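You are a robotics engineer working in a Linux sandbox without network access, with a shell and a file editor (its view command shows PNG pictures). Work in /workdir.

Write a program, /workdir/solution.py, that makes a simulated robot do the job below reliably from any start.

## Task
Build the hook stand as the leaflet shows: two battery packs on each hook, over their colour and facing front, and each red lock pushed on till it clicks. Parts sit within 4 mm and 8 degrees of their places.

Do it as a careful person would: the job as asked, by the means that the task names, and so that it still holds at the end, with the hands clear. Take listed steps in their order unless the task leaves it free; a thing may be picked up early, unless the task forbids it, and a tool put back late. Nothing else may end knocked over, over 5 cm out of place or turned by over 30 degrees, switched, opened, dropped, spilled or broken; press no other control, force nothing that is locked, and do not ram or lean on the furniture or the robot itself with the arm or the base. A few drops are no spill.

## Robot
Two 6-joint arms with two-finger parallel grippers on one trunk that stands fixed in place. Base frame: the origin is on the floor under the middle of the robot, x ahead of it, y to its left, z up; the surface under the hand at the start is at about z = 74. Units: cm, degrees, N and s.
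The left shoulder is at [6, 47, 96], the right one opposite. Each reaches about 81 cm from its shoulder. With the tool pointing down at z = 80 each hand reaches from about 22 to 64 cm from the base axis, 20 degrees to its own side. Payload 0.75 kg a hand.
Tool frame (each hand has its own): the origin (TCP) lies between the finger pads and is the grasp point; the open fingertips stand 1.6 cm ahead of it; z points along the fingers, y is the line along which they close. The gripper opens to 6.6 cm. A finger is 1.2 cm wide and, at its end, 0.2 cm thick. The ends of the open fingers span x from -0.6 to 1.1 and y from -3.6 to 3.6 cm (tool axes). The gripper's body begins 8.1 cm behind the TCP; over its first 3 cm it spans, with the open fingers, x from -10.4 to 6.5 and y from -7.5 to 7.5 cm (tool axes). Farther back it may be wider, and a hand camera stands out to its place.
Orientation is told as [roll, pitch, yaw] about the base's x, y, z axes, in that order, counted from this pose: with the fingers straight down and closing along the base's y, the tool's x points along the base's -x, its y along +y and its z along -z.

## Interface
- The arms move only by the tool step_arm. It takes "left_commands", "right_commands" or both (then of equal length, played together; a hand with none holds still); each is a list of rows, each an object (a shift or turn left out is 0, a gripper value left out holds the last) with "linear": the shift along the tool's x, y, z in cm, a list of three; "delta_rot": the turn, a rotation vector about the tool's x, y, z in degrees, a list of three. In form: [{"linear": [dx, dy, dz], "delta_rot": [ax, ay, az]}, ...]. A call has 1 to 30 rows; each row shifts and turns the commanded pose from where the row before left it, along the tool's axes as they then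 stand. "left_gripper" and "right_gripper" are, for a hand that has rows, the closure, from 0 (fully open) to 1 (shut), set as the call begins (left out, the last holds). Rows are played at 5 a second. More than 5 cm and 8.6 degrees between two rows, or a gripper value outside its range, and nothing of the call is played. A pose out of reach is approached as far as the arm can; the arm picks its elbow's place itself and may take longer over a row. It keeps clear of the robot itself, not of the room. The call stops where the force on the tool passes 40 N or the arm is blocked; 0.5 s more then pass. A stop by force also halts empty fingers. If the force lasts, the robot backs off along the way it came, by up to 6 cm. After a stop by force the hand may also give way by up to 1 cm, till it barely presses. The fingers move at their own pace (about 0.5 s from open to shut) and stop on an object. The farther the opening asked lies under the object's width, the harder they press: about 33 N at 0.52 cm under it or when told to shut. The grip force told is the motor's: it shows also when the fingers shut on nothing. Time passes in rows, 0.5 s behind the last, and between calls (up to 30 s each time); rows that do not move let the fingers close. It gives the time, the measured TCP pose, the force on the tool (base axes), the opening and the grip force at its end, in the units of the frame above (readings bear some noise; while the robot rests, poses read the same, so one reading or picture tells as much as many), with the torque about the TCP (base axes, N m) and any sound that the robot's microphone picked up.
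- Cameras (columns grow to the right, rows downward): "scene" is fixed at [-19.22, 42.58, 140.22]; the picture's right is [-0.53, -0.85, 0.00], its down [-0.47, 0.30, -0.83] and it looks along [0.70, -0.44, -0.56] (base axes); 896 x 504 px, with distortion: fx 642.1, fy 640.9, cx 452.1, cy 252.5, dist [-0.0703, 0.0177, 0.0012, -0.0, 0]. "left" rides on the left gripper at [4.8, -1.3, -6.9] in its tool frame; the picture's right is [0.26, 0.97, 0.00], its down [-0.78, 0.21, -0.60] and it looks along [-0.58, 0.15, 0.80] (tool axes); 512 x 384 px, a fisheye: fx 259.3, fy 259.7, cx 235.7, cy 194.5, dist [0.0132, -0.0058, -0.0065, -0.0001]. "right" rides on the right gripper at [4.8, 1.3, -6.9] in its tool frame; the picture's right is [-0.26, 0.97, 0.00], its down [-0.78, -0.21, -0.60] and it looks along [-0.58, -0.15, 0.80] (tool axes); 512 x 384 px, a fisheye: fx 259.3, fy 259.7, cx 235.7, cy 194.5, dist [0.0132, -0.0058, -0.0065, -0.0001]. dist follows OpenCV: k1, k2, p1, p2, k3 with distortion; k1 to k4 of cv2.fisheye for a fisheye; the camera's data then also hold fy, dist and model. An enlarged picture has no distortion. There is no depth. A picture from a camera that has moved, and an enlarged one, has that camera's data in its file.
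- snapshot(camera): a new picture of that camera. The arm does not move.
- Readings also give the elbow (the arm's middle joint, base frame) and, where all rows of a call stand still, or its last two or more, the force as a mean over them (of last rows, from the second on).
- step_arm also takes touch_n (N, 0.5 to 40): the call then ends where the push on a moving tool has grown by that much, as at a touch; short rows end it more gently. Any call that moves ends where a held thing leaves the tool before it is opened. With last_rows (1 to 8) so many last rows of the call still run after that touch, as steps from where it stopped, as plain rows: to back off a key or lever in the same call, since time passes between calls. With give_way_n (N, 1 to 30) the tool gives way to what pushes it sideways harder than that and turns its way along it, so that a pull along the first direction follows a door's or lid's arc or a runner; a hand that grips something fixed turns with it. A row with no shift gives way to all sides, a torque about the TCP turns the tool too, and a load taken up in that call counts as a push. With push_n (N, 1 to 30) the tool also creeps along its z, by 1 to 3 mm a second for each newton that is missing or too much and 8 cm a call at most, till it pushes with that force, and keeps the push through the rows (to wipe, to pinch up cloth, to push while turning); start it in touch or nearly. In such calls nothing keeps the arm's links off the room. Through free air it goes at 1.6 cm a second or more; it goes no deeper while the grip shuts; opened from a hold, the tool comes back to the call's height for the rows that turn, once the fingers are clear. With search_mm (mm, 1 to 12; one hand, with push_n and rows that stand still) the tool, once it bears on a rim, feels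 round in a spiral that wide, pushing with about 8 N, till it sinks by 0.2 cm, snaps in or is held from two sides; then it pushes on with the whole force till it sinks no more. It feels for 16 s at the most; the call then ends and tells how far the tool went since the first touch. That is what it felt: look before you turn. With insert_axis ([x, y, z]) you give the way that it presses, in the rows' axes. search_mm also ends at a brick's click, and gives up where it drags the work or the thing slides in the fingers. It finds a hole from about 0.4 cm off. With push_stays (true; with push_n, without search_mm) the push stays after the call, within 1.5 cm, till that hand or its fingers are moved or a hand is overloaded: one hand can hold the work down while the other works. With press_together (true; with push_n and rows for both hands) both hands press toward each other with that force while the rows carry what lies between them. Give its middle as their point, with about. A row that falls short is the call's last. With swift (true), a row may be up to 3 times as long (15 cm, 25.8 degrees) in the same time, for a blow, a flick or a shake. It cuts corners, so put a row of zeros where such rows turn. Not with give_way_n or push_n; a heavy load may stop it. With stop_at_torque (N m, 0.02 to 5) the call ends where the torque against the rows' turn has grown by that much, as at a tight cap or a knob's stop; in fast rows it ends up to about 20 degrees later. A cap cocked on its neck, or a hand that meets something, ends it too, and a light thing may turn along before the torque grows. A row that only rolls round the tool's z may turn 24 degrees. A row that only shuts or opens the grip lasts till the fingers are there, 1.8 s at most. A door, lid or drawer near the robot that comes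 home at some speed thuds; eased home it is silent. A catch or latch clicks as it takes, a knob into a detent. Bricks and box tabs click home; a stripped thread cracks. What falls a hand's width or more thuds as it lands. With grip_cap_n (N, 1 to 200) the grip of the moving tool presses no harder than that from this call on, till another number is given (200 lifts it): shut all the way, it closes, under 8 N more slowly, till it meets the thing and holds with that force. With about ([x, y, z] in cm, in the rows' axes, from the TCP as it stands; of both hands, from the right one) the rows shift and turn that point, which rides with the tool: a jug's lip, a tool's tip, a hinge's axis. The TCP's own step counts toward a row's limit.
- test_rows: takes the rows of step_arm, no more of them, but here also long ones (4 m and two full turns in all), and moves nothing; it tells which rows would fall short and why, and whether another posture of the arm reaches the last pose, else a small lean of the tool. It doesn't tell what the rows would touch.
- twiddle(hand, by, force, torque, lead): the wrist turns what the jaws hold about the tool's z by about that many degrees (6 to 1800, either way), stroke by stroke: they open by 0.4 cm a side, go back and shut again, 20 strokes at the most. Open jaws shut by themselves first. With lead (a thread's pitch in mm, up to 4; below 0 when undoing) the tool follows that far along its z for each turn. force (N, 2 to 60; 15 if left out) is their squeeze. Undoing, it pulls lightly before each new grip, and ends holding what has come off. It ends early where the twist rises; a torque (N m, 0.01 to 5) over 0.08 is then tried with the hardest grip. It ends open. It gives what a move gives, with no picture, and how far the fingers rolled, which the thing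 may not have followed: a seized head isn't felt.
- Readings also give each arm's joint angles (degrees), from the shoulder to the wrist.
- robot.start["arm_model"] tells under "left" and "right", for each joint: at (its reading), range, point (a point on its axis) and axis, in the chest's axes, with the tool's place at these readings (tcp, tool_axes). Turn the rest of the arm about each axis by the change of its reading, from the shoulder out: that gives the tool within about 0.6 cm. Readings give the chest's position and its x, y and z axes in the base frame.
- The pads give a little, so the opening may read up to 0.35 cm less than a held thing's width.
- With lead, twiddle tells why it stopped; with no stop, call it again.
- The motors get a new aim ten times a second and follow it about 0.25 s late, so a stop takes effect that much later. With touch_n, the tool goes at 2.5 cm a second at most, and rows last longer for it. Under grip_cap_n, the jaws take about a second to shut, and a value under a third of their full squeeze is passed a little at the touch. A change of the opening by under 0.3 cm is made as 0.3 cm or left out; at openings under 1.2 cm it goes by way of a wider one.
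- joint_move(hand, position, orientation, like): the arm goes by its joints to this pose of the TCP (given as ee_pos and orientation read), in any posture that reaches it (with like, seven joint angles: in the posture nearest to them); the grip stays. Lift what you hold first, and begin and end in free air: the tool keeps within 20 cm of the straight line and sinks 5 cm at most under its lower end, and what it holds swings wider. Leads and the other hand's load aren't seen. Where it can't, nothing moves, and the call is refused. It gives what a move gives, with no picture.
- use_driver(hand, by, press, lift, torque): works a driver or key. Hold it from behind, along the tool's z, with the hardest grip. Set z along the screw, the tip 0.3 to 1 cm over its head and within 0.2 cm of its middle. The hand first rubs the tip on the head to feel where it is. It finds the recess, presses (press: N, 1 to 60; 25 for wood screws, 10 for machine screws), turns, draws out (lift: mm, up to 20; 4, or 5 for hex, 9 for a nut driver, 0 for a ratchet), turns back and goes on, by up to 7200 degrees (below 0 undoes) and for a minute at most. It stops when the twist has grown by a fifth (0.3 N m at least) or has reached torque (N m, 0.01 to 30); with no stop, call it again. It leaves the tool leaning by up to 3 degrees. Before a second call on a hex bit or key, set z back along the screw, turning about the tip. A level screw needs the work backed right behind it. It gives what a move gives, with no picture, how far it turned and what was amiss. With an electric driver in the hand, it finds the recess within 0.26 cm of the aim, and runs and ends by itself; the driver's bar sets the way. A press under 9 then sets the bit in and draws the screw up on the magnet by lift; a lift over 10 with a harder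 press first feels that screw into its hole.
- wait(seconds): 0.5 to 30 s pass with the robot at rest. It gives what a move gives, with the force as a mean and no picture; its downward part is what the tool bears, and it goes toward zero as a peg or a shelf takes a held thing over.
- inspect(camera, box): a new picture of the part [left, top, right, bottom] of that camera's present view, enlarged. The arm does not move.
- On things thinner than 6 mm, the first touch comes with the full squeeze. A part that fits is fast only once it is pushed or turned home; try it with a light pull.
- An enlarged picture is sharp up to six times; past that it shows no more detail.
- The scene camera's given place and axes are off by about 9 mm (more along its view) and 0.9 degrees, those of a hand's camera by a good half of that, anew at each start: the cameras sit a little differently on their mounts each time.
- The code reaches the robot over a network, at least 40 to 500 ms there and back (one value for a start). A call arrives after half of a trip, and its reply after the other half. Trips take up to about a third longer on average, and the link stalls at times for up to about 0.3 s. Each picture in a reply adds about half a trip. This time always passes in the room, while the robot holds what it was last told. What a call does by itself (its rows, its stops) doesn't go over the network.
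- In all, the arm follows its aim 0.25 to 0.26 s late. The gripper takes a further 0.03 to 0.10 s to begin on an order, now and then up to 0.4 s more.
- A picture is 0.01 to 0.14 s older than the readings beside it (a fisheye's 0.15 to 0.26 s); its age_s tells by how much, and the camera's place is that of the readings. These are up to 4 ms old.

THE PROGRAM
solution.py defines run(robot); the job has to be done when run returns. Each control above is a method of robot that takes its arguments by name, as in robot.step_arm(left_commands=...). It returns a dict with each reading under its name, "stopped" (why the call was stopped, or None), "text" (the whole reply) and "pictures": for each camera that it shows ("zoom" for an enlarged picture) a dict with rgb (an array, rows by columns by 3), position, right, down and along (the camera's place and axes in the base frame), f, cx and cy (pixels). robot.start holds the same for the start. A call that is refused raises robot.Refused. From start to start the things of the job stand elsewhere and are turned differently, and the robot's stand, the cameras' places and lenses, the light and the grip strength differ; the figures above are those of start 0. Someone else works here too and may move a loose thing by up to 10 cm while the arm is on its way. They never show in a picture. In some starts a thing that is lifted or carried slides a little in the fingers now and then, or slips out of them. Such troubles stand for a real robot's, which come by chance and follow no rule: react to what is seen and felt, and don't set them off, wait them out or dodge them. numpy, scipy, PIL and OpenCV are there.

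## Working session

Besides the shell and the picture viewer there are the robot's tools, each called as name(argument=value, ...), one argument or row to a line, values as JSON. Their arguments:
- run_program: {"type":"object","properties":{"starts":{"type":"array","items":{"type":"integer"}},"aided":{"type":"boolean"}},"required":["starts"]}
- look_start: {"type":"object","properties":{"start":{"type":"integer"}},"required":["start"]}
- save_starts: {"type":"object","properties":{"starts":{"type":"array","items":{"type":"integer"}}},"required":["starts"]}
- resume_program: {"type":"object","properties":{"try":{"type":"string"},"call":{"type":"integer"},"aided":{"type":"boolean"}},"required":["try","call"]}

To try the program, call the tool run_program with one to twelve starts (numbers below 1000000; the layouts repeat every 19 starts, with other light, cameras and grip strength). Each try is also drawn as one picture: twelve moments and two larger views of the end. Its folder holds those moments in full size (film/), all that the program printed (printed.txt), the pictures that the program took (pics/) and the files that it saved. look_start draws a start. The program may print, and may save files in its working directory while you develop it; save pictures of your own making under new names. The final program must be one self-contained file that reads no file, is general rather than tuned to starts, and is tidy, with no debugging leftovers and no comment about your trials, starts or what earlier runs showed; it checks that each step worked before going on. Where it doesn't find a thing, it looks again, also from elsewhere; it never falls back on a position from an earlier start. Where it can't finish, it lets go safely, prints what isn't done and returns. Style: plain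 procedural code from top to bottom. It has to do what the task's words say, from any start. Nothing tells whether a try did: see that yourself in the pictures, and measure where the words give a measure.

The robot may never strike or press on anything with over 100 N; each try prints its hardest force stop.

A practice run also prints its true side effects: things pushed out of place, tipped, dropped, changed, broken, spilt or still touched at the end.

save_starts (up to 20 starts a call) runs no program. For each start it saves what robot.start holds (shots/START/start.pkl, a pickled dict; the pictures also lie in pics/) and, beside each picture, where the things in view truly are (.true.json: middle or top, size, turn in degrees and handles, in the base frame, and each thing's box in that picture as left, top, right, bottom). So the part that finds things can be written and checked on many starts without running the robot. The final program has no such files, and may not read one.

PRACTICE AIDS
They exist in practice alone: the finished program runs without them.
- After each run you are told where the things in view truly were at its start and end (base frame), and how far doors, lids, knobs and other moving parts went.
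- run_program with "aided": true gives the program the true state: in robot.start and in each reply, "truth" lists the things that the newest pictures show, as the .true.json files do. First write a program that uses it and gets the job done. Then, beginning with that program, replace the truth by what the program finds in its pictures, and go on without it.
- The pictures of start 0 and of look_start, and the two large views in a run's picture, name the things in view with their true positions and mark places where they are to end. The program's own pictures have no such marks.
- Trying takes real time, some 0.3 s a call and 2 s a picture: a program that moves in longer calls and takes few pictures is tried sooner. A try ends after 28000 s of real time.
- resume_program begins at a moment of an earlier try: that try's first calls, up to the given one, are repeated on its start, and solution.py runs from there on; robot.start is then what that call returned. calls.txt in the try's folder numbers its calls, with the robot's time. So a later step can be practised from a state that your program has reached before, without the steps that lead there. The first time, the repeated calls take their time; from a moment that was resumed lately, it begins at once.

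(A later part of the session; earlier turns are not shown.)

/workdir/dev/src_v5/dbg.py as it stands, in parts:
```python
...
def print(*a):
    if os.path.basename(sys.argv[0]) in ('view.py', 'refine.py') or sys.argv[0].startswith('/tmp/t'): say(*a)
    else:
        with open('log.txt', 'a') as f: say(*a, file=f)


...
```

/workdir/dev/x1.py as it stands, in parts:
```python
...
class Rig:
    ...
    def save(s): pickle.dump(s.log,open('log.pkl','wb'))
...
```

run_program(
  starts=[190,191,192,193,195,197,198,199,201,203,204,208],
  aided=false,
)

```text
start 190: the program ran to its end; ended at 1821 s after 1073 calls; force stops 0; side effects: none; picture: runs/026_start190/film.png
truly, at the start (base frame, cm): notched crossbar middle [35.8, -5.0, 76.3], turned -90.0 degrees; display hook middle [55.3, -27.2, 79.5], turned -90.0 degrees; battery pack middle [59.3, 34.5, 79.5], turned -90.0 degrees; battery pack middle [48.3, 17.3, 79.5], turned -90.0 degrees; display hook middle [55.3, -33.0, 79.5], turned -90.0 degrees; battery pack middle [59.3, 25.9, 79.5], turned -90.0 degrees; battery pack middle [37.3, 34.5, 79.5], turned -90.0 degrees; display hook middle [55.3, -38.8, 79.5], turned -90.0 degrees; battery pack middle [48.3, 25.9, 79.5], turned -90.0 degrees; battery pack middle [37.3, 17.3, 79.5], turned -90.0 degrees; display hook middle [55.3, -44.6, 79.5], turned -90.0 degrees; battery pack middle [59.3, 17.3, 79.5], turned -90.0 degrees; battery pack middle [48.3, 34.5, 79.5], turned -90.0 degrees; stop lock middle [42.3, -27.2, 75.7], turned -90.0 degrees; stop lock middle [42.3, -33.0, 75.7], turned -90.0 degrees; stop lock middle [42.3, -38.8, 75.7], turned -90.0 degrees
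truly, at the end (base frame, cm): notched crossbar middle [55.7, -4.8, 90.9], turned -90.0 degrees; display hook middle [51.6, 6.3, 90.9], turned -90.0 degrees; battery pack middle [50.3, 6.3, 86.4], turned -90.0 degrees; battery pack middle [52.5, 6.3, 86.4], turned -90.0 degrees; display hook middle [51.6, -1.0, 90.9], turned -90.0 degrees; battery pack middle [50.2, -1.0, 86.4], turned -90.0 degrees; battery pack middle [52.5, -1.0, 86.4], turned -90.0 degrees; display hook middle [51.6, -8.4, 90.9], turned -90.0 degrees; battery pack middle [50.2, -8.4, 86.4], turned -90.0 degrees; battery pack middle [52.5, -8.4, 86.4], turned -90.0 degrees; display hook middle [51.6, -15.9, 90.9], turned -90.0 degrees; battery pack middle [50.2, -15.9, 86.4], turned -90.0 degrees; battery pack middle [52.6, -15.9, 86.4], turned -90.0 degrees; stop lock middle [46.9, 6.3, 90.2], turned 90.0 degrees; stop lock middle [46.8, -1.0, 90.2], turned -90.0 degrees; stop lock middle [46.8, -8.4, 90.2], turned -90.0 degrees
The hook stand is built.

start 191: the program ran to its end; ended at 2855 s after 1490 calls; force stops 0; side effects: hk lock1 on the floor; picture: runs/026_start191/film.png
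truly, at the start (base frame, cm): notched crossbar middle [35.8, 4.4, 76.3], turned -90.0 degrees; display hook middle [55.2, -12.2, 79.4], turned -90.0 degrees; battery pack middle [59.3, 49.5, 79.5], turned -90.0 degrees; battery pack middle [48.3, 32.3, 79.5], turned -90.0 degrees; display hook middle [55.3, -18.0, 79.5], turned -90.0 degrees; battery pack middle [59.3, 40.9, 79.5], turned -90.0 degrees; battery pack middle [37.3, 49.5, 79.5], turned -90.0 degrees; display hook middle [55.2, -23.8, 79.4], turned -90.0 degrees; battery pack middle [48.3, 40.9, 79.5], turned -90.0 degrees; battery pack middle [37.3, 32.3, 79.5], turned -90.0 degrees; display hook middle [55.3, -29.6, 79.5], turned -90.0 degrees; battery pack middle [59.3, 32.3, 79.5], turned -90.0 degrees; battery pack middle [48.3, 49.5, 79.5], turned -90.0 degrees; stop lock middle [42.3, -12.2, 75.7], turned -90.0 degrees; stop lock middle [42.3, -18.0, 75.7], turned -90.0 degrees; stop lock middle [42.3, -23.8, 75.7], turned -90.0 degrees
truly, at the end (base frame, cm): notched crossbar middle [55.3, 10.1, 90.9], turned -90.0 degrees; display hook middle [51.3, 21.3, 90.9], turned -90.0 degrees; battery pack middle [50.0, 21.3, 86.4], turned -90.0 degrees; battery pack middle [52.4, 21.3, 86.4], turned -90.0 degrees; display hook middle [51.3, 13.9, 90.9], turned -90.0 degrees; battery pack middle [50.0, 13.9, 86.4], turned -90.0 degrees; battery pack middle [52.4, 13.9, 86.4], turned -90.0 degrees; display hook middle [51.3, 6.5, 90.9], turned -90.0 degrees; battery pack middle [50.0, 6.5, 86.4], turned -90.0 degrees; battery pack middle [52.3, 6.5, 86.4], turned -90.0 degrees; display hook middle [51.3, -1.1, 90.9], turned -90.0 degrees; battery pack middle [49.8, -1.1, 86.4], turned -90.0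 degrees; battery pack middle [52.2, -1.1, 86.4], turned -90.0 degrees; stop lock middle [46.5, 21.3, 90.2], turned 90.0 degrees; stop lock middle [29.0, 3.5, 0.9], turned 54.0 degrees; stop lock middle [42.3, -23.8, 75.7], turned -90.0 degrees
Stopping, since the lock 2 is nowhere to be seen.
Not done: lock 2, lock 3, lock 4.

start 192: the program ran to its end; ended at 1781 s after 1126 calls; force stops 0; side effects: none; picture: runs/026_start192/film.png
truly, at the start (base frame, cm): notched crossbar middle [40.8, 0.0, 76.3], turned -90.0 degrees; display hook middle [60.3, -22.2, 79.5], turned -90.0 degrees; battery pack middle [64.3, 39.5, 79.5], turned -90.0 degrees; battery pack middle [53.3, 22.3, 79.5], turned -90.0 degrees; display hook middle [60.3, -28.0, 79.5], turned -90.0 degrees; battery pack middle [64.3, 30.9, 79.5], turned -90.0 degrees; battery pack middle [42.3, 39.5, 79.5], turned -90.0 degrees; display hook middle [60.3, -33.8, 79.5], turned -90.0 degrees; battery pack middle [53.3, 30.9, 79.5], turned -90.0 degrees; battery pack middle [42.3, 22.3, 79.5], turned -90.0 degrees; display hook middle [60.3, -39.6, 79.5], turned -90.0 degrees; battery pack middle [64.3, 22.3, 79.5], turned -90.0 degrees; battery pack middle [53.3, 39.5, 79.5], turned -90.0 degrees; stop lock middle [47.3, -22.2, 75.7], turned -90.0 degrees; stop lock middle [47.3, -28.0, 75.7], turned -90.0 degrees; stop lock middle [47.3, -33.8, 75.7], turned -90.0 degrees
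truly, at the end (base frame, cm): notched crossbar middle [60.7, -0.1, 90.9], turned -90.0 degrees; display hook middle [56.6, 10.9, 90.9], turned -90.0 degrees; battery pack middle [55.3, 10.9, 86.4], turned -90.0 degrees; battery pack middle [57.5, 10.9, 86.4], turned -90.0 degrees; display hook middle [56.6, 3.7, 90.9], turned -90.0 degrees; battery pack middle [55.2, 3.7, 86.4], turned -90.0 degrees; battery pack middle [57.6, 3.7, 86.4], turned -90.0 degrees; display hook middle [56.6, -3.9, 90.9], turned -90.0 degrees; battery pack middle [55.2, -3.9, 86.4], turned -90.0 degrees; battery pack middle [57.6, -3.9, 86.4], turned -90.0 degrees; display hook middle [56.6, -11.2, 90.9], turned -90.0 degrees; battery pack middle [55.2, -11.2, 86.4], turned -90.0 degrees; battery pack middle [57.6, -11.2, 86.4], turned -90.0 degrees; stop lock middle [51.8, 10.9, 90.2], turned 90.0 degrees; stop lock middle [51.8, 3.7, 90.2], turned 89.0 degrees; stop lock middle [51.8, -3.9, 90.2], turned -90.0 degrees
The hook stand is built.

start 193: the program ran to its end; ended at 1830 s after 1144 calls; force stops 0; side effects: none; picture: runs/026_start193/film.png
truly, at the start (base frame, cm): notched crossbar middle [38.7, -15.8, 76.3], turned 93.0 degrees; display hook middle [60.3, -27.2, 79.5], turned -90.0 degrees; battery pack middle [64.3, 34.5, 79.5], turned -90.0 degrees; battery pack middle [53.3, 17.3, 79.5], turned -90.0 degrees; display hook middle [60.3, -33.0, 79.5], turned -90.0 degrees; battery pack middle [64.3, 25.9, 79.5], turned -90.0 degrees; battery pack middle [42.3, 34.5, 79.5], turned -90.0 degrees; display hook middle [60.3, -38.8, 79.5], turned -90.0 degrees; battery pack middle [53.3, 25.9, 79.5], turned -90.0 degrees; battery pack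 middle [42.3, 17.3, 79.5], turned -90.0 degrees; display hook middle [60.3, -44.6, 79.5], turned -90.0 degrees; battery pack middle [64.3, 17.3, 79.5], turned -90.0 degrees; battery pack middle [53.3, 34.5, 79.5], turned -90.0 degrees; stop lock middle [47.3, -27.2, 75.7], turned -90.0 degrees; stop lock middle [47.3, -33.0, 75.7], turned -90.0 degrees; stop lock middle [47.3, -38.8, 75.7], turned -90.0 degrees
truly, at the end (base frame, cm): notched crossbar middle [60.5, -4.8, 90.9], turned 90.0 degrees; display hook middle [56.5, 6.4, 90.9], turned -90.0 degrees; battery pack middle [55.2, 6.4, 86.4], turned -90.0 degrees; battery pack middle [57.5, 6.4, 86.4], turned -90.0 degrees; display hook middle [56.5, -1.0, 90.9], turned -90.0 degrees; battery pack middle [55.3, -1.0, 86.4], turned -90.0 degrees; battery pack middle [57.5, -1.0, 86.4], turned -90.0 degrees; display hook middle [56.5, -8.4, 90.9], turned -90.0 degrees; battery pack middle [55.2, -8.4, 86.4], turned -90.0 degrees; battery pack middle [57.6, -8.4, 86.4], turned -90.0 degrees; display hook middle [56.5, -15.8, 90.9], turned -90.0 degrees; battery pack middle [55.2, -15.7, 86.4], turned -90.0 degrees; battery pack middle [57.5, -15.8, 86.4], turned -90.0 degrees; stop lock middle [51.7, 6.4, 90.2], turned 90.0 degrees; stop lock middle [51.7, -1.0, 90.2], turned -90.0 degrees; stop lock middle [51.7, -8.4, 90.2], turned -90.0 degrees
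The hook stand is built.

start 195: the program ran to its end; ended at 2222 s after 1263 calls; force stops 0; side effects: none; picture: runs/026_start195/film.png
truly, at the start (base frame, cm): notched crossbar middle [40.8, 5.0, 76.3], turned -90.0 degrees; display hook middle [60.3, -17.2, 79.5], turned -90.0 degrees; battery pack middle [64.3, 44.5, 79.5], turned -90.0 degrees; battery pack middle [53.3, 27.3, 79.5], turned -90.0 degrees; display hook middle [60.3, -23.0, 79.5], turned -90.0 degrees; battery pack middle [64.3, 35.9, 79.5], turned -90.0 degrees; battery pack middle [42.3, 44.5, 79.5], turned -90.0 degrees; display hook middle [60.3, -28.8, 79.5], turned -90.0 degrees; battery pack middle [53.3, 35.9, 79.5], turned -90.0 degrees; battery pack middle [42.3, 27.3, 79.5], turned -90.0 degrees; display hook middle [60.3, -34.6, 79.5], turned -90.0 degrees; battery pack middle [64.3, 27.3, 79.5], turned -90.0 degrees; battery pack middle [53.3, 44.5, 79.5], turned -90.0 degrees; stop lock middle [47.3, -17.2, 75.7], turned -90.0 degrees; stop lock middle [47.3, -23.0, 75.7], turned -90.0 degrees; stop lock middle [47.3, -28.8, 75.7], turned -90.0 degrees
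truly, at the end (base frame, cm): notched crossbar middle [60.7, 5.2, 90.9], turned -90.0 degrees; display hook middle [56.6, 16.1, 90.9], turned -90.0 degrees; battery pack middle [55.4, 16.1, 86.4], turned -90.0 degrees; battery pack middle [57.8, 16.1, 86.4], turned -90.0 degrees; display hook middle [56.6, 8.8, 90.9], turned -90.0 degrees; battery pack middle [55.4, 8.8, 86.4], turned -90.0 degrees; battery pack middle [57.7, 8.8, 86.4], turned -90.0 degrees; display hook middle [56.6, 1.6, 90.9], turned -90.0 degrees; battery pack middle [55.3, 1.6, 86.4], turned -90.0 degrees; battery pack middle [57.8, 1.6, 86.4], turned -90.0 degrees; display hook middle [56.6, -5.8, 90.9], turned -90.0 degrees; battery pack middle [55.1, -5.8, 86.4], turned -90.0 degrees; battery pack middle [57.6, -5.8, 86.4], turned -90.0 degrees; stop lock middle [51.9, 16.1, 90.2], turned 90.0 degrees; stop lock middle [51.8, 8.8, 90.2], turned 90.0 degrees; stop lock middle [51.8, 1.6, 90.2], turned -90.0 degrees
The hook stand is built.

start 197: the program ran to its end; ended at 1788 s after 1067 calls; force stops 0; side effects: none; picture: runs/026_start197/film.png
truly, at the start (base frame, cm): notched crossbar middle [33.3, -0.2, 76.3], turned 87.0 degrees; display hook middle [55.3, -17.2, 79.5], turned -90.0 degrees; battery pack middle [59.3, 44.5, 79.5], turned -90.0 degrees; battery pack middle [48.3, 27.3, 79.5], turned -90.0 degrees; display hook middle [55.3, -23.0, 79.5], turned -90.0 degrees; battery pack middle [59.3, 37.5, 79.5], turned -90.0 degrees; battery pack middle [37.3, 44.5, 79.5], turned -90.0 degrees; display hook middle [55.3, -28.8, 79.5], turned -90.0 degrees; battery pack middle [48.3, 35.9, 79.5], turned -90.0 degrees; battery pack middle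 [37.3, 27.3, 79.5], turned -90.0 degrees; display hook middle [55.3, -34.6, 79.5], turned -90.0 degrees; battery pack middle [59.3, 27.3, 79.5], turned -90.0 degrees; battery pack middle [48.3, 44.5, 79.5], turned -90.0 degrees; stop lock middle [42.3, -17.2, 75.7], turned -90.0 degrees; stop lock middle [42.3, -23.0, 75.7], turned -90.0 degrees; stop lock middle [42.3, -28.8, 75.7], turned -90.0 degrees
truly, at the end (base frame, cm): notched crossbar middle [55.6, 5.0, 90.9], turned 90.0 degrees; display hook middle [51.5, 16.2, 90.9], turned -90.0 degrees; battery pack middle [50.3, 16.2, 86.4], turned -90.0 degrees; battery pack middle [52.7, 16.2, 86.4], turned -90.0 degrees; display hook middle [51.5, 8.7, 90.9], turned -90.0 degrees; battery pack middle [50.1, 8.7, 86.4], turned -90.0 degrees; battery pack middle [52.7, 8.7, 86.4], turned -90.0 degrees; display hook middle [51.6, 1.3, 90.9], turned -90.0 degrees; battery pack middle [50.2, 1.3, 86.4], turned -90.0 degrees; battery pack middle [52.6, 1.3, 86.4], turned -90.0 degrees; display hook middle [51.6, -6.0, 90.9], turned -90.0 degrees; battery pack middle [50.3, -6.0, 86.4], turned -90.0 degrees; battery pack middle [52.6, -6.0, 86.4], turned -90.0 degrees; stop lock middle [46.8, 16.2, 90.2], turned 90.0 degrees; stop lock middle [46.8, 8.7, 90.2], turned 90.0 degrees; stop lock middle [46.8, 1.2, 90.2], turned -90.0 degrees
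The hook stand is built.

start 198: the program ran to its end; ended at 2155 s after 1232 calls; force stops 0; side effects: none; picture: runs/026_start198/film.png
truly, at the start (base frame, cm): notched crossbar middle [33.5, -18.5, 74.8], turned -101.0 degrees; display hook middle [60.3, -32.2, 79.5], turned -90.0 degrees; battery pack middle [64.3, 29.5, 79.5], turned -90.0 degrees; battery pack middle [53.3, 12.3, 79.5], turned -90.0 degrees; display hook middle [60.3, -38.0, 79.5], turned -90.0 degrees; battery pack middle [64.3, 20.9, 79.5], turned -90.0 degrees; battery pack middle [42.3, 29.5, 79.5], turned -90.0 degrees; display hook middle [60.3, -43.8, 79.5], turned -90.0 degrees; battery pack middle [53.3, 20.9, 79.5], turned -90.0 degrees; battery pack middle [42.3, 12.3, 79.5], turned -90.0 degrees; display hook middle [60.3, -49.6, 79.5], turned -90.0 degrees; battery pack middle [64.3, 12.3, 79.5], turned -90.0 degrees; battery pack middle [53.3, 29.5, 79.5], turned -90.0 degrees; stop lock middle [47.3, -32.2, 75.7], turned -90.0 degrees; stop lock middle [47.3, -38.0, 75.7], turned -90.0 degrees; stop lock middle [47.3, -43.8, 75.7], turned -90.0 degrees
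truly, at the end (base frame, cm): notched crossbar middle [60.6, -10.0, 90.9], turned 90.0 degrees; display hook middle [56.6, 1.2, 90.9], turned -90.0 degrees; battery pack middle [55.1, 1.2, 86.4], turned -90.0 degrees; battery pack middle [57.7, 1.2, 86.4], turned -90.0 degrees; display hook middle [56.6, -6.2, 90.9], turned -90.0 degrees; battery pack middle [55.3, -6.2, 86.4], turned -90.0 degrees; battery pack middle [57.6, -6.2, 86.4], turned -90.0 degrees; display hook middle [56.6, -13.6, 90.9], turned -90.0 degrees; battery pack middle [55.3, -13.6, 86.4], turned -90.0 degrees; battery pack middle [57.7, -13.6, 86.4], turned -90.0 degrees; display hook middle [56.6, -21.1, 90.9], turned -90.0 degrees; battery pack middle [55.2, -21.1, 86.4], turned -90.0 degrees; battery pack middle [57.7, -21.1, 86.4], turned -90.0 degrees; stop lock middle [51.8, 1.2, 90.2], turned -90.0 degrees; stop lock middle [51.8, -6.2, 90.2], turned -90.0 degrees; stop lock middle [51.8, -13.6, 90.2], turned -90.0 degrees
The hook stand is built.

start 199: the program ran to its end; ended at 1718 s after 1072 calls; force stops 0; side effects: none; picture: runs/026_start199/film.png
truly, at the start (base frame, cm): notched crossbar middle [61.3, -9.4, 75.5], turned -89.0 degrees; display hook middle [50.3, -22.2, 79.5], turned -90.0 degrees; battery pack middle [54.3, 39.5, 79.5], turned -90.0 degrees; battery pack middle [43.3, 22.3, 79.5], turned -90.0 degrees; display hook middle [50.3, -28.0, 79.5], turned -90.0 degrees; battery pack middle [54.3, 30.9, 79.5], turned -90.0 degrees; battery pack middle [32.3, 39.5, 79.5], turned -90.0 degrees; display hook middle [50.3, -33.8, 79.5], turned -90.0 degrees; battery pack middle [43.3, 30.9, 79.5], turned -90.0 degrees; battery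 pack middle [32.3, 22.3, 79.5], turned -90.0 degrees; display hook middle [50.3, -39.6, 79.5], turned -90.0 degrees; battery pack middle [54.3, 22.3, 79.5], turned -90.0 degrees; battery pack middle [43.3, 39.5, 79.5], turned -90.0 degrees; stop lock middle [37.3, -22.2, 75.7], turned -90.0 degrees; stop lock middle [37.3, -28.0, 75.7], turned -90.0 degrees; stop lock middle [37.3, -33.8, 75.7], turned -90.0 degrees
truly, at the end (base frame, cm): notched crossbar middle [50.6, 0.1, 90.9], turned -90.0 degrees; display hook middle [46.6, 11.2, 90.9], turned -90.0 degrees; battery pack middle [45.3, 11.2, 86.4], turned -90.0 degrees; battery pack middle [47.4, 11.2, 86.4], turned -90.0 degrees; display hook middle [46.6, 3.7, 90.9], turned -90.0 degrees; battery pack middle [45.3, 3.7, 86.4], turned -90.0 degrees; battery pack middle [47.8, 3.7, 86.4], turned -90.0 degrees; display hook middle [46.6, -3.5, 90.9], turned -90.0 degrees; battery pack middle [45.2, -3.5, 86.4], turned -90.0 degrees; battery pack middle [47.6, -3.5, 86.4], turned -90.0 degrees; display hook middle [46.6, -10.9, 90.9], turned -90.0 degrees; battery pack middle [45.2, -10.9, 86.4], turned -90.0 degrees; battery pack middle [47.6, -10.9, 86.4], turned -90.0 degrees; stop lock middle [41.8, 11.2, 90.2], turned 90.0 degrees; stop lock middle [41.8, 3.7, 90.2], turned 90.0 degrees; stop lock middle [41.8, -3.5, 90.2], turned -90.0 degrees
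The hook stand is built.

start 201: the program ran to its end; ended at 1895 s after 1028 calls; force stops 0; side effects: none; picture: runs/026_start201/film.png
truly, at the start (base frame, cm): notched crossbar middle [30.8, -5.0, 76.3], turned -90.0 degrees; display hook middle [50.3, -27.2, 79.5], turned -90.0 degrees; battery pack middle [54.3, 34.5, 79.5], turned -90.0 degrees; battery pack middle [43.3, 17.3, 79.5], turned -90.0 degrees; display hook middle [50.3, -33.0, 79.5], turned -90.0 degrees; battery pack middle [54.3, 25.9, 79.5], turned -90.0 degrees; battery pack middle [32.3, 34.5, 79.5], turned -90.0 degrees; display hook middle [50.3, -38.8, 79.5], turned -90.0 degrees; battery pack middle [43.3, 25.9, 79.5], turned -90.0 degrees; battery pack middle [32.3, 17.3, 79.5], turned -90.0 degrees; display hook middle [50.3, -44.6, 79.5], turned -90.0 degrees; battery pack middle [43.3, 34.5, 79.5], turned -90.0 degrees; stop lock middle [37.3, -27.2, 75.7], turned -90.0 degrees; stop lock middle [37.3, -33.0, 75.7], turned -90.0 degrees; stop lock middle [37.3, -38.8, 75.7], turned -90.0 degrees; stop lock middle [37.3, -44.6, 75.7], turned -90.0 degrees
truly, at the end (base frame, cm): notched crossbar middle [50.7, -5.0, 90.9], turned -90.0 degrees; display hook middle [46.6, 6.0, 90.9], turned -90.0 degrees; battery pack middle [45.2, 6.0, 86.4], turned -90.0 degrees; battery pack middle [47.7, 6.0, 86.4], turned -90.0 degrees; display hook middle [46.6, -1.2, 90.9], turned -90.0 degrees; battery pack middle [45.3, -1.2, 86.4], turned -90.0 degrees; battery pack middle [47.9, -1.2, 86.4], turned -90.0 degrees; display hook middle [46.6, -8.6, 90.9], turned -90.0 degrees; battery pack middle [45.3, -8.6, 86.4], turned -90.0 degrees; battery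 pack middle [47.7, -8.6, 86.4], turned -90.0 degrees; display hook middle [46.6, -16.0, 90.9], turned -90.0 degrees; battery pack middle [45.3, -16.0, 86.4], turned -90.0 degrees; battery pack middle [47.7, -16.0, 86.4], turned -90.0 degrees; stop lock middle [41.8, 6.0, 90.2], turned 89.0 degrees; stop lock middle [41.9, -1.2, 90.2], turned -90.0 degrees; stop lock middle [41.9, -8.6, 90.2], turned -90.0 degrees
The hook stand is built.

start 203: the program ran to its end; ended at 1604 s after 1054 calls; force stops 0; side effects: none; picture: runs/026_start203/film.png
truly, at the start (base frame, cm): notched crossbar middle [33.4, 3.1, 74.8], turned 80.0 degrees; display hook middle [60.3, -27.2, 79.5], turned -90.0 degrees; battery pack middle [64.3, 34.5, 79.5], turned -90.0 degrees; battery pack middle [53.3, 17.3, 79.5], turned -90.0 degrees; display hook middle [60.3, -33.0, 79.5], turned -90.0 degrees; battery pack middle [64.3, 25.9, 79.5], turned -90.0 degrees; battery pack middle [42.3, 34.5, 79.5], turned -90.0 degrees; display hook middle [60.3, -38.8, 79.5], turned -90.0 degrees; battery pack middle [53.3, 25.9, 79.5], turned -90.0 degrees; battery pack middle [42.3, 17.3, 79.5], turned -90.0 degrees; display hook middle [60.3, -44.6, 79.5], turned -90.0 degrees; battery pack middle [64.3, 17.3, 79.5], turned -90.0 degrees; battery pack middle [53.3, 34.5, 79.5], turned -90.0 degrees; stop lock middle [47.3, -27.2, 75.7], turned -90.0 degrees; stop lock middle [47.3, -33.0, 75.7], turned -90.0 degrees; stop lock middle [47.3, -38.8, 75.7], turned -90.0 degrees
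truly, at the end (base frame, cm): notched crossbar middle [60.6, -4.9, 90.9], turned -90.0 degrees; display hook middle [56.5, 6.2, 90.9], turned -90.0 degrees; battery pack middle [55.2, 6.2, 86.4], turned -90.0 degrees; battery pack middle [57.6, 6.2, 86.4], turned -90.0 degrees; display hook middle [56.5, -1.2, 90.9], turned -90.0 degrees; battery pack middle [55.1, -1.2, 86.4], turned -90.0 degrees; battery pack middle [57.6, -1.2, 86.4], turned -90.0 degrees; display hook middle [56.5, -8.5, 90.9], turned -90.0 degrees; battery pack middle [55.2, -8.5, 86.4], turned -90.0 degrees; battery pack middle [57.7, -8.5, 86.4], turned -90.0 degrees; display hook middle [56.5, -16.0, 90.9], turned -90.0 degrees; battery pack middle [55.1, -16.0, 86.4], turned -90.0 degrees; battery pack middle [57.5, -16.0, 86.4], turned -90.0 degrees; stop lock middle [51.7, 6.2, 90.2], turned 89.0 degrees; stop lock middle [51.7, -1.2, 90.2], turned -90.0 degrees; stop lock middle [51.8, -8.5, 90.2], turned -90.0 degrees
The hook stand is built.

start 204: the program ran to its end; ended at 1712 s after 1020 calls; force stops 0; side effects: none; picture: runs/026_start204/film.png
truly, at the start (base frame, cm): notched crossbar middle [30.8, -10.0, 76.3], turned -90.0 degrees; display hook middle [50.3, -32.2, 79.5], turned -90.0 degrees; battery pack middle [54.3, 29.5, 79.5], turned -90.0 degrees; battery pack middle [43.3, 12.3, 79.5], turned -90.0 degrees; display hook middle [50.3, -38.0, 79.5], turned -90.0 degrees; battery pack middle [54.3, 20.9, 79.5], turned -90.0 degrees; battery pack middle [32.3, 29.5, 79.5], turned -90.0 degrees; display hook middle [50.3, -43.8, 79.5], turned -90.0 degrees; battery pack middle [43.3, 20.9, 79.5], turned -90.0 degrees; battery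 pack middle [32.3, 12.3, 79.5], turned -90.0 degrees; display hook middle [50.3, -49.6, 79.5], turned -90.0 degrees; battery pack middle [54.3, 12.3, 79.5], turned -90.0 degrees; battery pack middle [43.3, 29.5, 79.5], turned -90.0 degrees; stop lock middle [37.3, -32.2, 75.7], turned -90.0 degrees; stop lock middle [37.3, -38.0, 75.7], turned -90.0 degrees; stop lock middle [37.3, -43.8, 75.7], turned -90.0 degrees
truly, at the end (base frame, cm): notched crossbar middle [50.6, -10.0, 90.9], turned 90.0 degrees; display hook middle [46.6, 1.3, 90.9], turned -90.0 degrees; battery pack middle [45.2, 1.3, 86.4], turned -90.0 degrees; battery pack middle [47.6, 1.3, 86.4], turned -90.0 degrees; display hook middle [46.6, -6.2, 90.9], turned -90.0 degrees; battery pack middle [45.3, -6.2, 86.4], turned -90.0 degrees; battery pack middle [47.7, -6.2, 86.4], turned -90.0 degrees; display hook middle [46.6, -13.6, 90.9], turned -90.0 degrees; battery pack middle [45.2, -13.6, 86.4], turned -90.0 degrees; battery pack middle [47.6, -13.6, 86.4], turned -90.0 degrees; display hook middle [46.6, -20.9, 90.9], turned -90.0 degrees; battery pack middle [45.3, -20.9, 86.4], turned -90.0 degrees; battery pack middle [47.7, -20.9, 86.4], turned -90.0 degrees; stop lock middle [41.8, 1.3, 90.2], turned -90.0 degrees; stop lock middle [41.8, -6.2, 90.2], turned -90.0 degrees; stop lock middle [41.8, -13.6, 90.2], turned -90.0 degrees
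The hook stand is built.

start 208: the program ran to its end; ended at 1926 s after 1113 calls; force stops 0; side effects: none; picture: runs/026_start208/film.png
truly, at the start (base frame, cm): notched crossbar middle [41.6, -3.5, 76.3], turned -97.0 degrees; display hook middle [65.3, -17.2, 79.5], turned -90.0 degrees; battery pack middle [69.3, 44.5, 79.5], turned -90.0 degrees; battery pack middle [58.3, 27.3, 79.5], turned -90.0 degrees; display hook middle [65.3, -23.0, 79.5], turned -90.0 degrees; battery pack middle [69.3, 35.9, 79.5], turned -90.0 degrees; battery pack middle [47.3, 44.5, 79.5], turned -90.0 degrees; display hook middle [65.3, -28.8, 79.5], turned -90.0 degrees; battery pack middle [58.3, 35.9, 79.5], turned -90.0 degrees; battery pack middle [47.3, 27.3, 79.5], turned -90.0 degrees; display hook middle [65.3, -34.6, 79.5], turned -90.0 degrees; battery pack middle [69.3, 27.3, 79.5], turned -90.0 degrees; battery pack middle [58.3, 44.5, 79.5], turned -90.0 degrees; stop lock middle [52.3, -17.2, 75.7], turned -90.0 degrees; stop lock middle [52.3, -23.0, 75.7], turned -90.0 degrees; stop lock middle [52.3, -28.8, 75.7], turned -90.0 degrees
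truly, at the end (base frame, cm): notched crossbar middle [65.7, 5.0, 90.9], turned -90.0 degrees; display hook middle [61.6, 16.2, 90.9], turned -90.0 degrees; battery pack middle [60.3, 16.2, 86.4], turned -90.0 degrees; battery pack middle [62.6, 16.2, 86.4], turned -90.0 degrees; display hook middle [61.6, 8.6, 90.9], turned -90.0 degrees; battery pack middle [60.3, 8.6, 86.4], turned -90.0 degrees; battery pack middle [62.7, 8.6, 86.4], turned -90.0 degrees; display hook middle [61.6, 1.5, 90.9], turned -90.0 degrees; battery pack middle [60.3, 1.5, 86.4], turned -90.0 degrees; battery pack middle [62.6, 1.5, 86.4], turned -90.0 degrees; display hook middle [61.6, -6.0, 90.9], turned -90.0 degrees; battery pack middle [60.3, -6.0, 86.4], turned -90.0 degrees; battery pack middle [62.7, -6.0, 86.4], turned -90.0 degrees; stop lock middle [56.9, 16.2, 90.2], turned 90.0 degrees; stop lock middle [56.9, 8.6, 90.2], turned 90.0 degrees; stop lock middle [56.9, 1.5, 90.2], turned -89.0 degrees
The hook stand is built.
```

```bash
cd /workdir; cp solution.py dev/solution_run026.py; ls runs/026_start191 runs/026_start191/film; ls runs/026_start191/pics | wc -l; tail -5 runs/026_start191/calls.txt | cut -c1-300; cat mont.py
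```

```text
runs/026_start191:
calls.txt
film
film.png
pics
printed.txt
solution.py

runs/026_start191/film:
00_0s.png
01_64s.png
02_140s.png
03_226s.png
04_441s.png
05_673s.png
06_940s.png
07_1179s.png
08_1610s.png
09_1987s.png
10_2585s.png
11_2855s.png
1580
1486 2843.8 s inspect
1487 2849.0 s step_arm
1488 2849.2 s inspect
1489 2849.6 s inspect
1490 2854.8 s step_arm
import sys
from PIL import Image
def mont(files,out,cols=2,scale=1.0):
    ims=[Image.open(f).convert('RGB') for f in files]
    ims=[i.resize((int(i.width*scale),int(i.height*scale)),Image.LANCZOS) for i in ims]
    w=max(i.width for i in ims);h=max(i.height for i in ims)
    W=Image.new('RGB',(w*cols,h*((len(ims)+cols-1)//cols)))
    for k,i in enumerate(ims): W.paste(i,((k%cols)*w,(k//cols)*h))
    W.save(out)
if __name__=='__main__':
    mont(sys.argv[4:],sys.argv[1],int(sys.argv[2]),float(sys.argv[3]))
```

View /workdir/runs/026_start191/film.png

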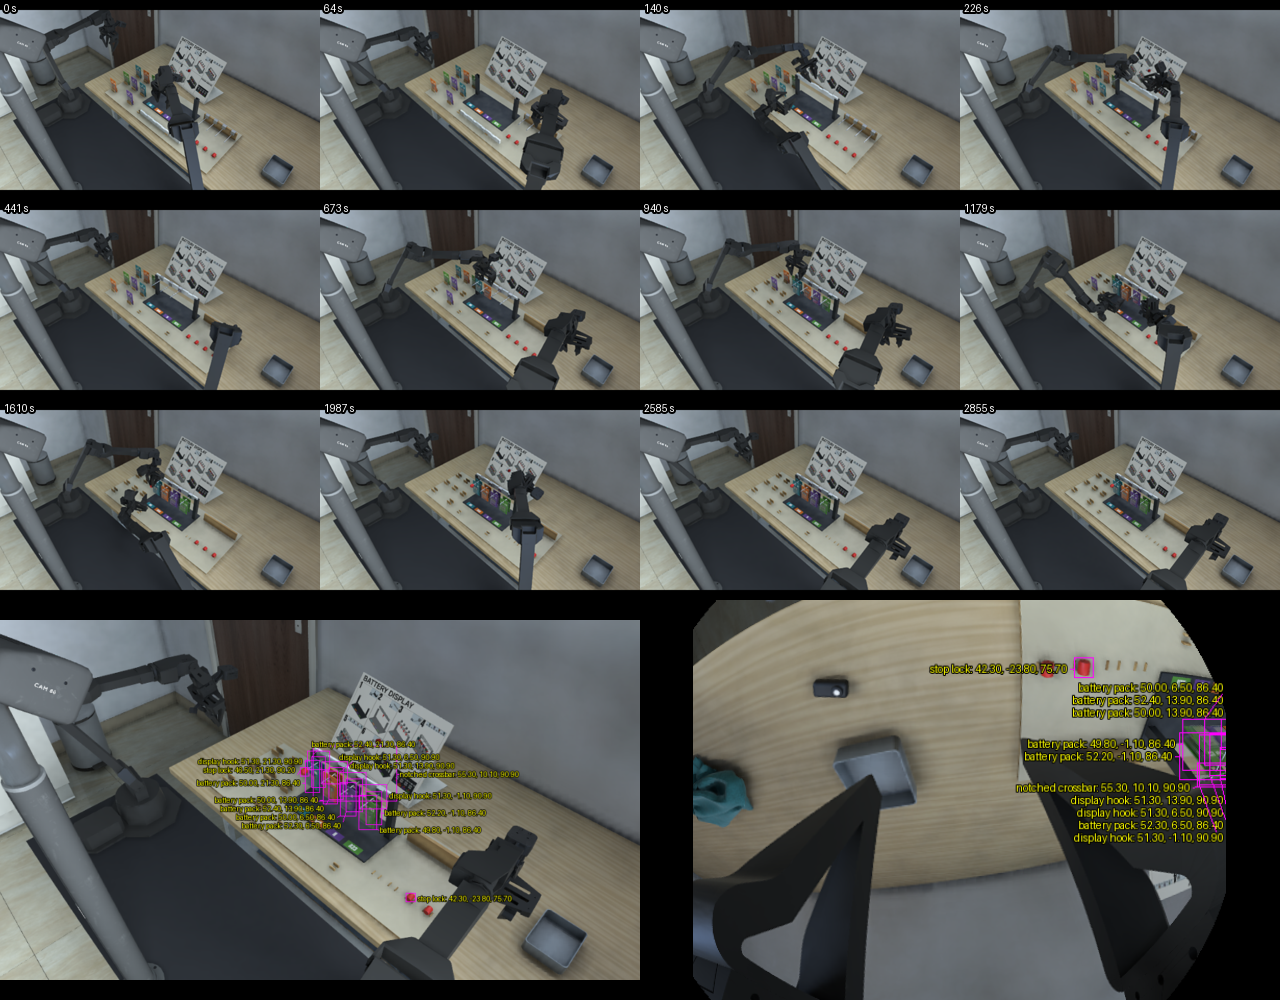

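```bash
cd /workdir/runs/026_start191; awk '$2>1150 && $2<2000' calls.txt | awk '{printf "%s:%s:%s ", $1,$2,substr($4,1,1)} END{print ""}' | fold -w 220 | head -40; ls pics | sed -n '1,6p;900,906p'; head -c 700 pics/$(ls pics | grep json | sed -n 450p)
```

```text
674:1150.5:s 675:1150.8:i 676:1151.1:i 677:1151.6:i 678:1155.2:s 679:1156.7:s 680:1157.0:i 681:1157.3:i 682:1157.7:i 683:1161.4:s 684:1161.6:i 685:1162.0:i 686:1162.3:i 687:1166.3:s 688:1166.5:i 689:1166.9:i 690:1167.3:i
 691:1170.8:s 692:1171.0:i 693:1171.4:i 694:1171.7:i 695:1175.0:s 696:1176.6:s 697:1178.9:s 698:1179.2:i 699:1179.6:i 700:1179.9:i 701:1187.5:s 702:1188.9:s 703:1195.8:s 704:1197.3:s 705:1197.6:i 706:1197.9:i 707:1200.3:
s 708:1200.5:i 709:1200.8:i 710:1203.0:s 711:1203.2:i 712:1206.3:s 713:1208.4:s 714:1210.4:s 715:1212.3:s 716:1212.6:i 717:1213.0:i 718:1219.8:s 719:1226.2:s 720:1226.4:i 721:1226.8:i 722:1227.2:i 723:1229.6:s 724:1229.9
:i 725:1230.2:i 726:1230.5:i 727:1233.7:s 728:1233.9:i 729:1234.2:i 730:1234.6:i 731:1237.8:s 732:1238.0:i 733:1238.4:i 734:1238.7:i 735:1242.1:s 736:1242.3:i 737:1242.7:i 738:1243.1:i 739:1246.2:s 740:1246.5:i 741:1246.
8:i 742:1247.2:i 743:1250.3:s 744:1251.9:s 745:1254.3:s 746:1254.5:i 747:1254.8:i 748:1255.2:i 749:1262.3:s 750:1263.9:s 751:1268.9:s 752:1269.2:i 753:1269.5:i 754:1271.9:s 755:1272.2:i 756:1272.5:i 757:1274.7:s 758:1276
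.2:s 759:1276.5:i 760:1279.5:s 761:1281.9:s 762:1283.8:s 763:1285.8:s 764:1286.0:i 765:1286.4:i 766:1294.2:s 767:1298.5:s 768:1298.7:i 769:1299.1:i 770:1301.1:s 771:1305.8:s 772:1306.1:i 773:1306.5:i 774:1308.9:s 775:130
9.1:i 776:1309.5:i 777:1311.7:s 778:1312.0:i 779:1315.1:s 780:1316.7:s 781:1319.0:s 782:1319.3:i 783:1319.6:i 784:1326.0:s 785:1332.9:s 786:1337.4:s 787:1338.4:j 788:1339.3:j 789:1340.9:s 790:1347.5:s 791:1347.7:i 792:13
48.2:i 793:1348.9:i 794:1353.1:s 795:1353.3:i 796:1353.6:i 797:1358.5:s 798:1362.0:s 799:1362.2:i 800:1362.6:i 801:1370.3:s 802:1374.4:s 803:1374.8:i 804:1375.1:i 805:1377.4:s 806:1377.7:i 807:1378.0:i 808:1380.1:s 809:1
380.3:i 810:1383.4:s 811:1385.6:s 812:1387.3:s 813:1389.2:s 814:1389.5:i 815:1389.8:i 816:1397.7:s 817:1399.2:s 818:1399.5:i 819:1399.8:i 820:1401.8:s 821:1407.0:s 822:1407.3:i 823:1407.6:i 824:1409.9:s 825:1410.2:i 826:
1410.5:i 827:1412.9:s 828:1413.1:i 829:1415.0:s 830:1416.5:s 831:1419.5:s 832:1421.1:s 833:1423.4:s 834:1423.7:i 835:1424.0:i 836:1430.4:s 837:1437.2:s 838:1441.4:s 839:1448.2:s 840:1451.5:s 841:1451.8:i 842:1452.1:i 843
:1452.5:i 844:1460.1:s 845:1462.6:s 846:1462.8:i 847:1463.2:i 848:1463.5:i 849:1466.5:s 850:1468.1:s 851:1469.6:s 852:1469.8:i 853:1470.2:i 854:1470.6:i 855:1473.8:s 856:1474.1:i 857:1474.4:i 858:1474.8:i 859:1478.1:s 86
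0:1479.9:s 861:1480.2:i 862:1480.5:i 863:1480.9:i 864:1485.1:s 865:1485.4:i 866:1485.7:i 867:1486.1:i 868:1489.7:s 869:1489.9:i 870:1490.3:i 871:1490.6:i 872:1493.6:s 873:1495.1:s 874:1497.5:s 875:1497.7:i 876:1498.1:i 8
77:1498.4:i 878:1510.1:s 879:1512.0:s 880:1513.5:s 881:1518.5:s 882:1518.8:i 883:1519.1:i 884:1521.4:s 885:1521.6:i 886:1522.0:i 887:1524.0:s 888:1525.6:s 889:1525.8:i 890:1527.6:s 891:1529.8:s 892:1531.7:s 893:1533.7:s 
894:1533.9:i 895:1534.2:i 896:1542.5:s 897:1546.1:s 898:1546.3:i 899:1546.6:i 900:1548.6:s 901:1554.8:s 902:1555.0:i 903:1555.4:i 904:1557.8:s 905:1558.0:i 906:1558.4:i 907:1560.5:s 908:1562.1:s 909:1562.3:i 910:1564.2:s
 911:1565.7:s 912:1568.1:s 913:1568.3:i 914:1568.6:i 915:1575.8:s 916:1582.7:s 917:1586.4:s 918:1593.3:s 919:1595.9:s 920:1596.1:i 921:1596.5:i 922:1596.8:i 923:1599.3:s 924:1599.5:i 925:1599.9:i 926:1600.2:i 927:1602.7:
s 928:1602.9:i 929:1603.3:i 930:1603.7:i 931:1606.4:s 932:1606.7:i 933:1607.0:i 934:1607.4:i 935:1609.9:s 936:1610.1:i 937:1610.5:i 938:1610.9:i 939:1614.0:s 940:1619.8:s 941:1622.5:s 942:1622.8:i 943:1625.4:s 944:1627.2
:s 945:1628.9:s 946:1630.7:s 947:1632.2:s 948:1633.8:s 949:1635.3:s 950:1636.8:s 951:1638.4:s 952:1640.0:s 953:1641.5:s 954:1643.1:s 955:1645.2:s 956:1647.8:s 957:1649.8:s 958:1653.3:s 959:1654.9:s 960:1656.4:s 961:1658.
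8:s 962:1659.0:i 963:1659.4:i 964:1671.6:s 965:1673.1:s 966:1677.7:s 967:1678.0:i 968:1678.3:i 969:1680.7:s 970:1680.9:i 971:1681.2:i 972:1683.5:s 973:1683.7:i 974:1685.5:s 975:1687.8:s 976:1689.6:s 977:1691.5:s 978:1691
.8:i 979:1692.2:i 980:1700.3:s 981:1703.0:s 982:1703.3:i 983:1703.6:i 984:1705.7:s 985:1712.6:s 986:1712.8:i 987:1713.2:i 988:1715.6:s 989:1715.8:i 990:1716.1:i 991:1718.2:s 992:1718.5:i 993:1720.3:s 994:1721.8:s 995:172
4.2:s 996:1724.4:i 997:1724.8:i 998:1731.9:s 999:1734.8:s 1000:1735.8:j 1001:1736.7:j 1002:1738.3:s 1003:1745.1:s 1004:1745.3:i 1005:1745.9:i 1006:1746.5:i 1007:1750.6:s 1008:1750.9:i 1009:1751.2:i 1010:1756.2:s 1011:175
6.4:i 1012:1756.8:i 1013:1761.3:s 1014:1761.5:i 1015:1761.9:i 1016:1766.1:s 1017:1766.4:i 1018:1766.7:i 1019:1772.2:s 1020:1775.4:s 1021:1775.6:i 1022:1776.0:i 1023:1780.6:s 1024:1780.8:i 1025:1781.2:i 1026:1786.6:s 1027
:1789.8:s 1028:1790.0:i 1029:1790.3:i 1030:1796.7:s 1031:1796.9:i 1032:1797.2:i 1033:1804.4:s 1034:1807.6:s 1035:1807.8:i 1036:1808.2:i 1037:1813.1:s 1038:1813.3:i 1039:1813.7:i 1040:1819.6:s 1041:1819.8:i 1042:1820.1:i 
1043:1826.7:s 1044:1829.1:s 1045:1829.3:i 1046:1829.7:i 1047:1834.4:s 1048:1834.6:i 1049:1835.0:i 1050:1840.5:s 1051:1840.8:i 1052:1841.1:i 1053:1847.1:s 1054:1849.5:s 1055:1849.7:i 1056:1850.1:i 1057:1855.8:s 1058:1856.
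0:i 1059:1856.4:i 1060:1863.3:s 1061:1865.7:s 1062:1865.9:i 1063:1866.3:i 1064:1872.2:s 1065:1872.5:i 1066:1872.8:i 1067:1878.9:s 1068:1881.2:s 1069:1881.5:i 1070:1881.9:i 1071:1886.9:s 1072:1887.1:i 1073:1887.5:i 1074:1
893.4:s 1075:1893.6:i 1076:1894.0:i 1077:1899.2:s 1078:1899.4:i 1079:1899.8:i 1080:1905.7:s 1081:1905.9:i 1082:1906.3:i 1083:1912.4:s 1084:1912.7:i 1085:1913.1:i 1086:1919.2:s 1087:1925.0:s 1088:1925.3:i 1089:1925.7:i 10
90:1932.9:s 1091:1933.2:i 1092:1933.5:i 1093:1939.8:s 1094:1940.0:i 1095:1940.4:i 1096:1945.5:s 1097:1945.7:i 1098:1946.1:i 1099:1951.2:s 1100:1951.4:i 1101:1951.8:i 1102:1958.4:s 1103:1963.0:s 1104:1963.2:i 1105:1963.6:
i 1106:1969.6:s 1107:1969.8:i 1108:1970.2:i 1109:1977.7:s 1110:1982.4:s 1111:1982.7:i 1112:1983.0:i 1113:1987.3:s 1114:1987.6:i 1115:1987.9:i 1116:1994.2:s 1117:1998.6:s 1118:1998.8:i 1119:1999.2:i 
000_left.json
000_left.png
000_right.json
000_right.png
000_scene.json
000_scene.png
314_zoom.png
315_zoom.json
315_zoom.png
316_zoom.json
316_zoom.png
319_zoom.json
319_zoom.png
{"position": [50.34, -1.53, 104.96], "right": [-0.1786, -0.9762, -0.123], "down": [-0.9819, 0.1848, -0.0407], "along": [0.0624, 0.1135, -0.9916], "f": 266.0, "cx": 207.5, "cy": 350.1, "age_s": 0.236}
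```

```bash
cd /workdir/runs/026_start191; python - <<'E'
import re
calls=[l.split() for l in open('calls.txt') if l[0].isdigit()]
k=0; m={}
for c in calls:
    if c[3]=='inspect': k+=1; m[int(c[0])]=k
for c in (778,782,783,791,792,793,795,796,828,834,835,992,996,997,1004,1005,1006,1008,1009): print(c,m[c],end='; ')
print(k)
E
ls pics | grep png | wc -l; ls pics | grep png | sort -n | tail -2
```

```text
778 393; 782 394; 783 395; 791 396; 792 397; 793 398; 795 399; 796 400; 828 416; 834 417; 835 418; 992 490; 996 491; 997 492; 1004 493; 1005 494; 1006 495; 1008 496; 1009 497; 787
790
1562_zoom.png
1563_zoom.png
```

```bash
cd /workdir/runs/026_start191; ls pics | grep png | sort -n | awk 'NR>3' | sed -n '388,398p;486,497p' | tr '\n' ' '; F=$(ls pics | grep png | sort -n | awk 'NR>3' | sed -n '393,395p;416,418p;490,492p' | sed 's/^/pics\//'); python /workdir/mont.py /tmp/m1.png 3 0.8 $F
```

```text
828_zoom.png 831_zoom.png 832_zoom.png 835_zoom.png 836_zoom.png 838_zoom.png 842_zoom.png 843_zoom.png 851_zoom.png 852_zoom.png 853_zoom.png 1051_zoom.png 1052_zoom.png 1054_zoom.png 1055_zoom.png 1057_zoom.png 1061_zoom.png 1062_zoom.png 1069_zoom.png 1070_zoom.png 1071_zoom.png 1073_zoom.png 1074_zoom.png 
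```

View /tmp/m1.png

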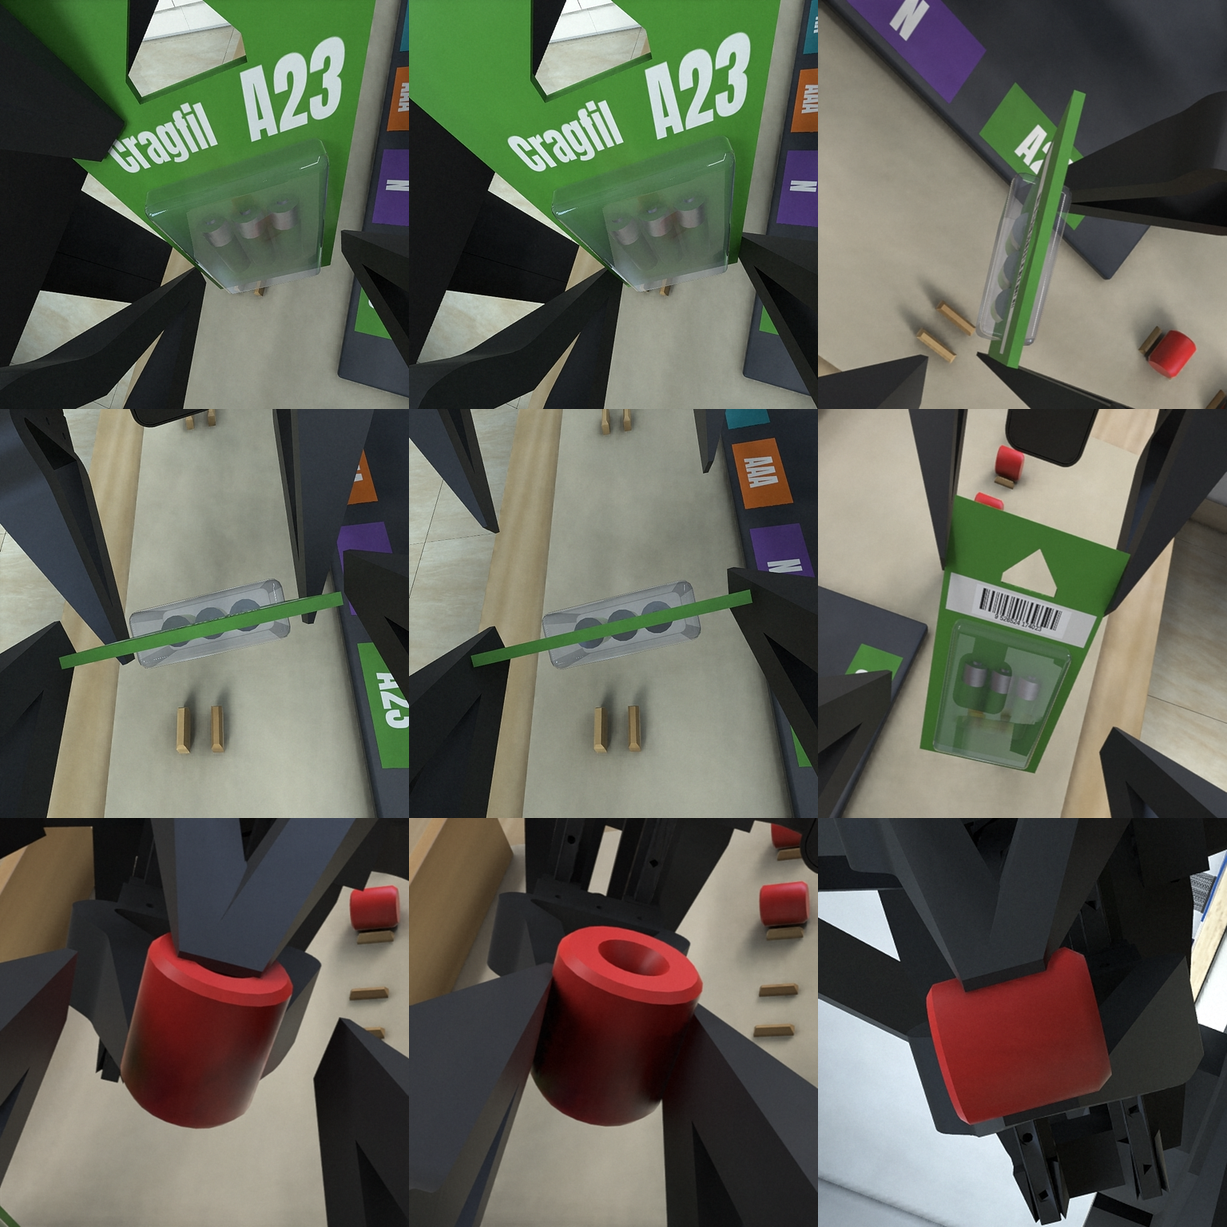

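```bash
cd /workdir/runs; cat > /tmp/ends.py <<'E'
import sys,glob,os
from PIL import Image, ImageDraw
import numpy as np
run=sys.argv[1]; starts=sys.argv[2:]
W=Image.new('RGB',(4*400,((len(starts)+3)//4)*330))
for k,s in enumerate(starts):
    f=sorted(glob.glob('/workdir/runs/%s_start%s/film/*.png'%(run,s)))[-1]
    im=Image.open(f).convert('RGB'); a=np.asarray(im).astype(float)
    m=(a[...,2]>1.35*a[...,1])&(a[...,0]>1.1*a[...,1])&(a[...,2]>50)
    y,x=np.nonzero(m); cx,cy=np.median(x),np.median(y); r=im.width/896*70
    c=im.crop((int(cx-r*1.15),int(cy-r*.95),int(cx+r*0.85),int(cy+r*.7))).resize((400,330),Image.LANCZOS)
    ImageDraw.Draw(c).text((4,4),s,fill=(255,255,0))
    W.paste(c,((k%4)*400,(k//4)*330))
W.save('/tmp/ends.png'); print(im.size)
E
python /tmp/ends.py 026 190 192 193 195 197 198 199 201 203 204 208
```

```text
(640, 400)
```

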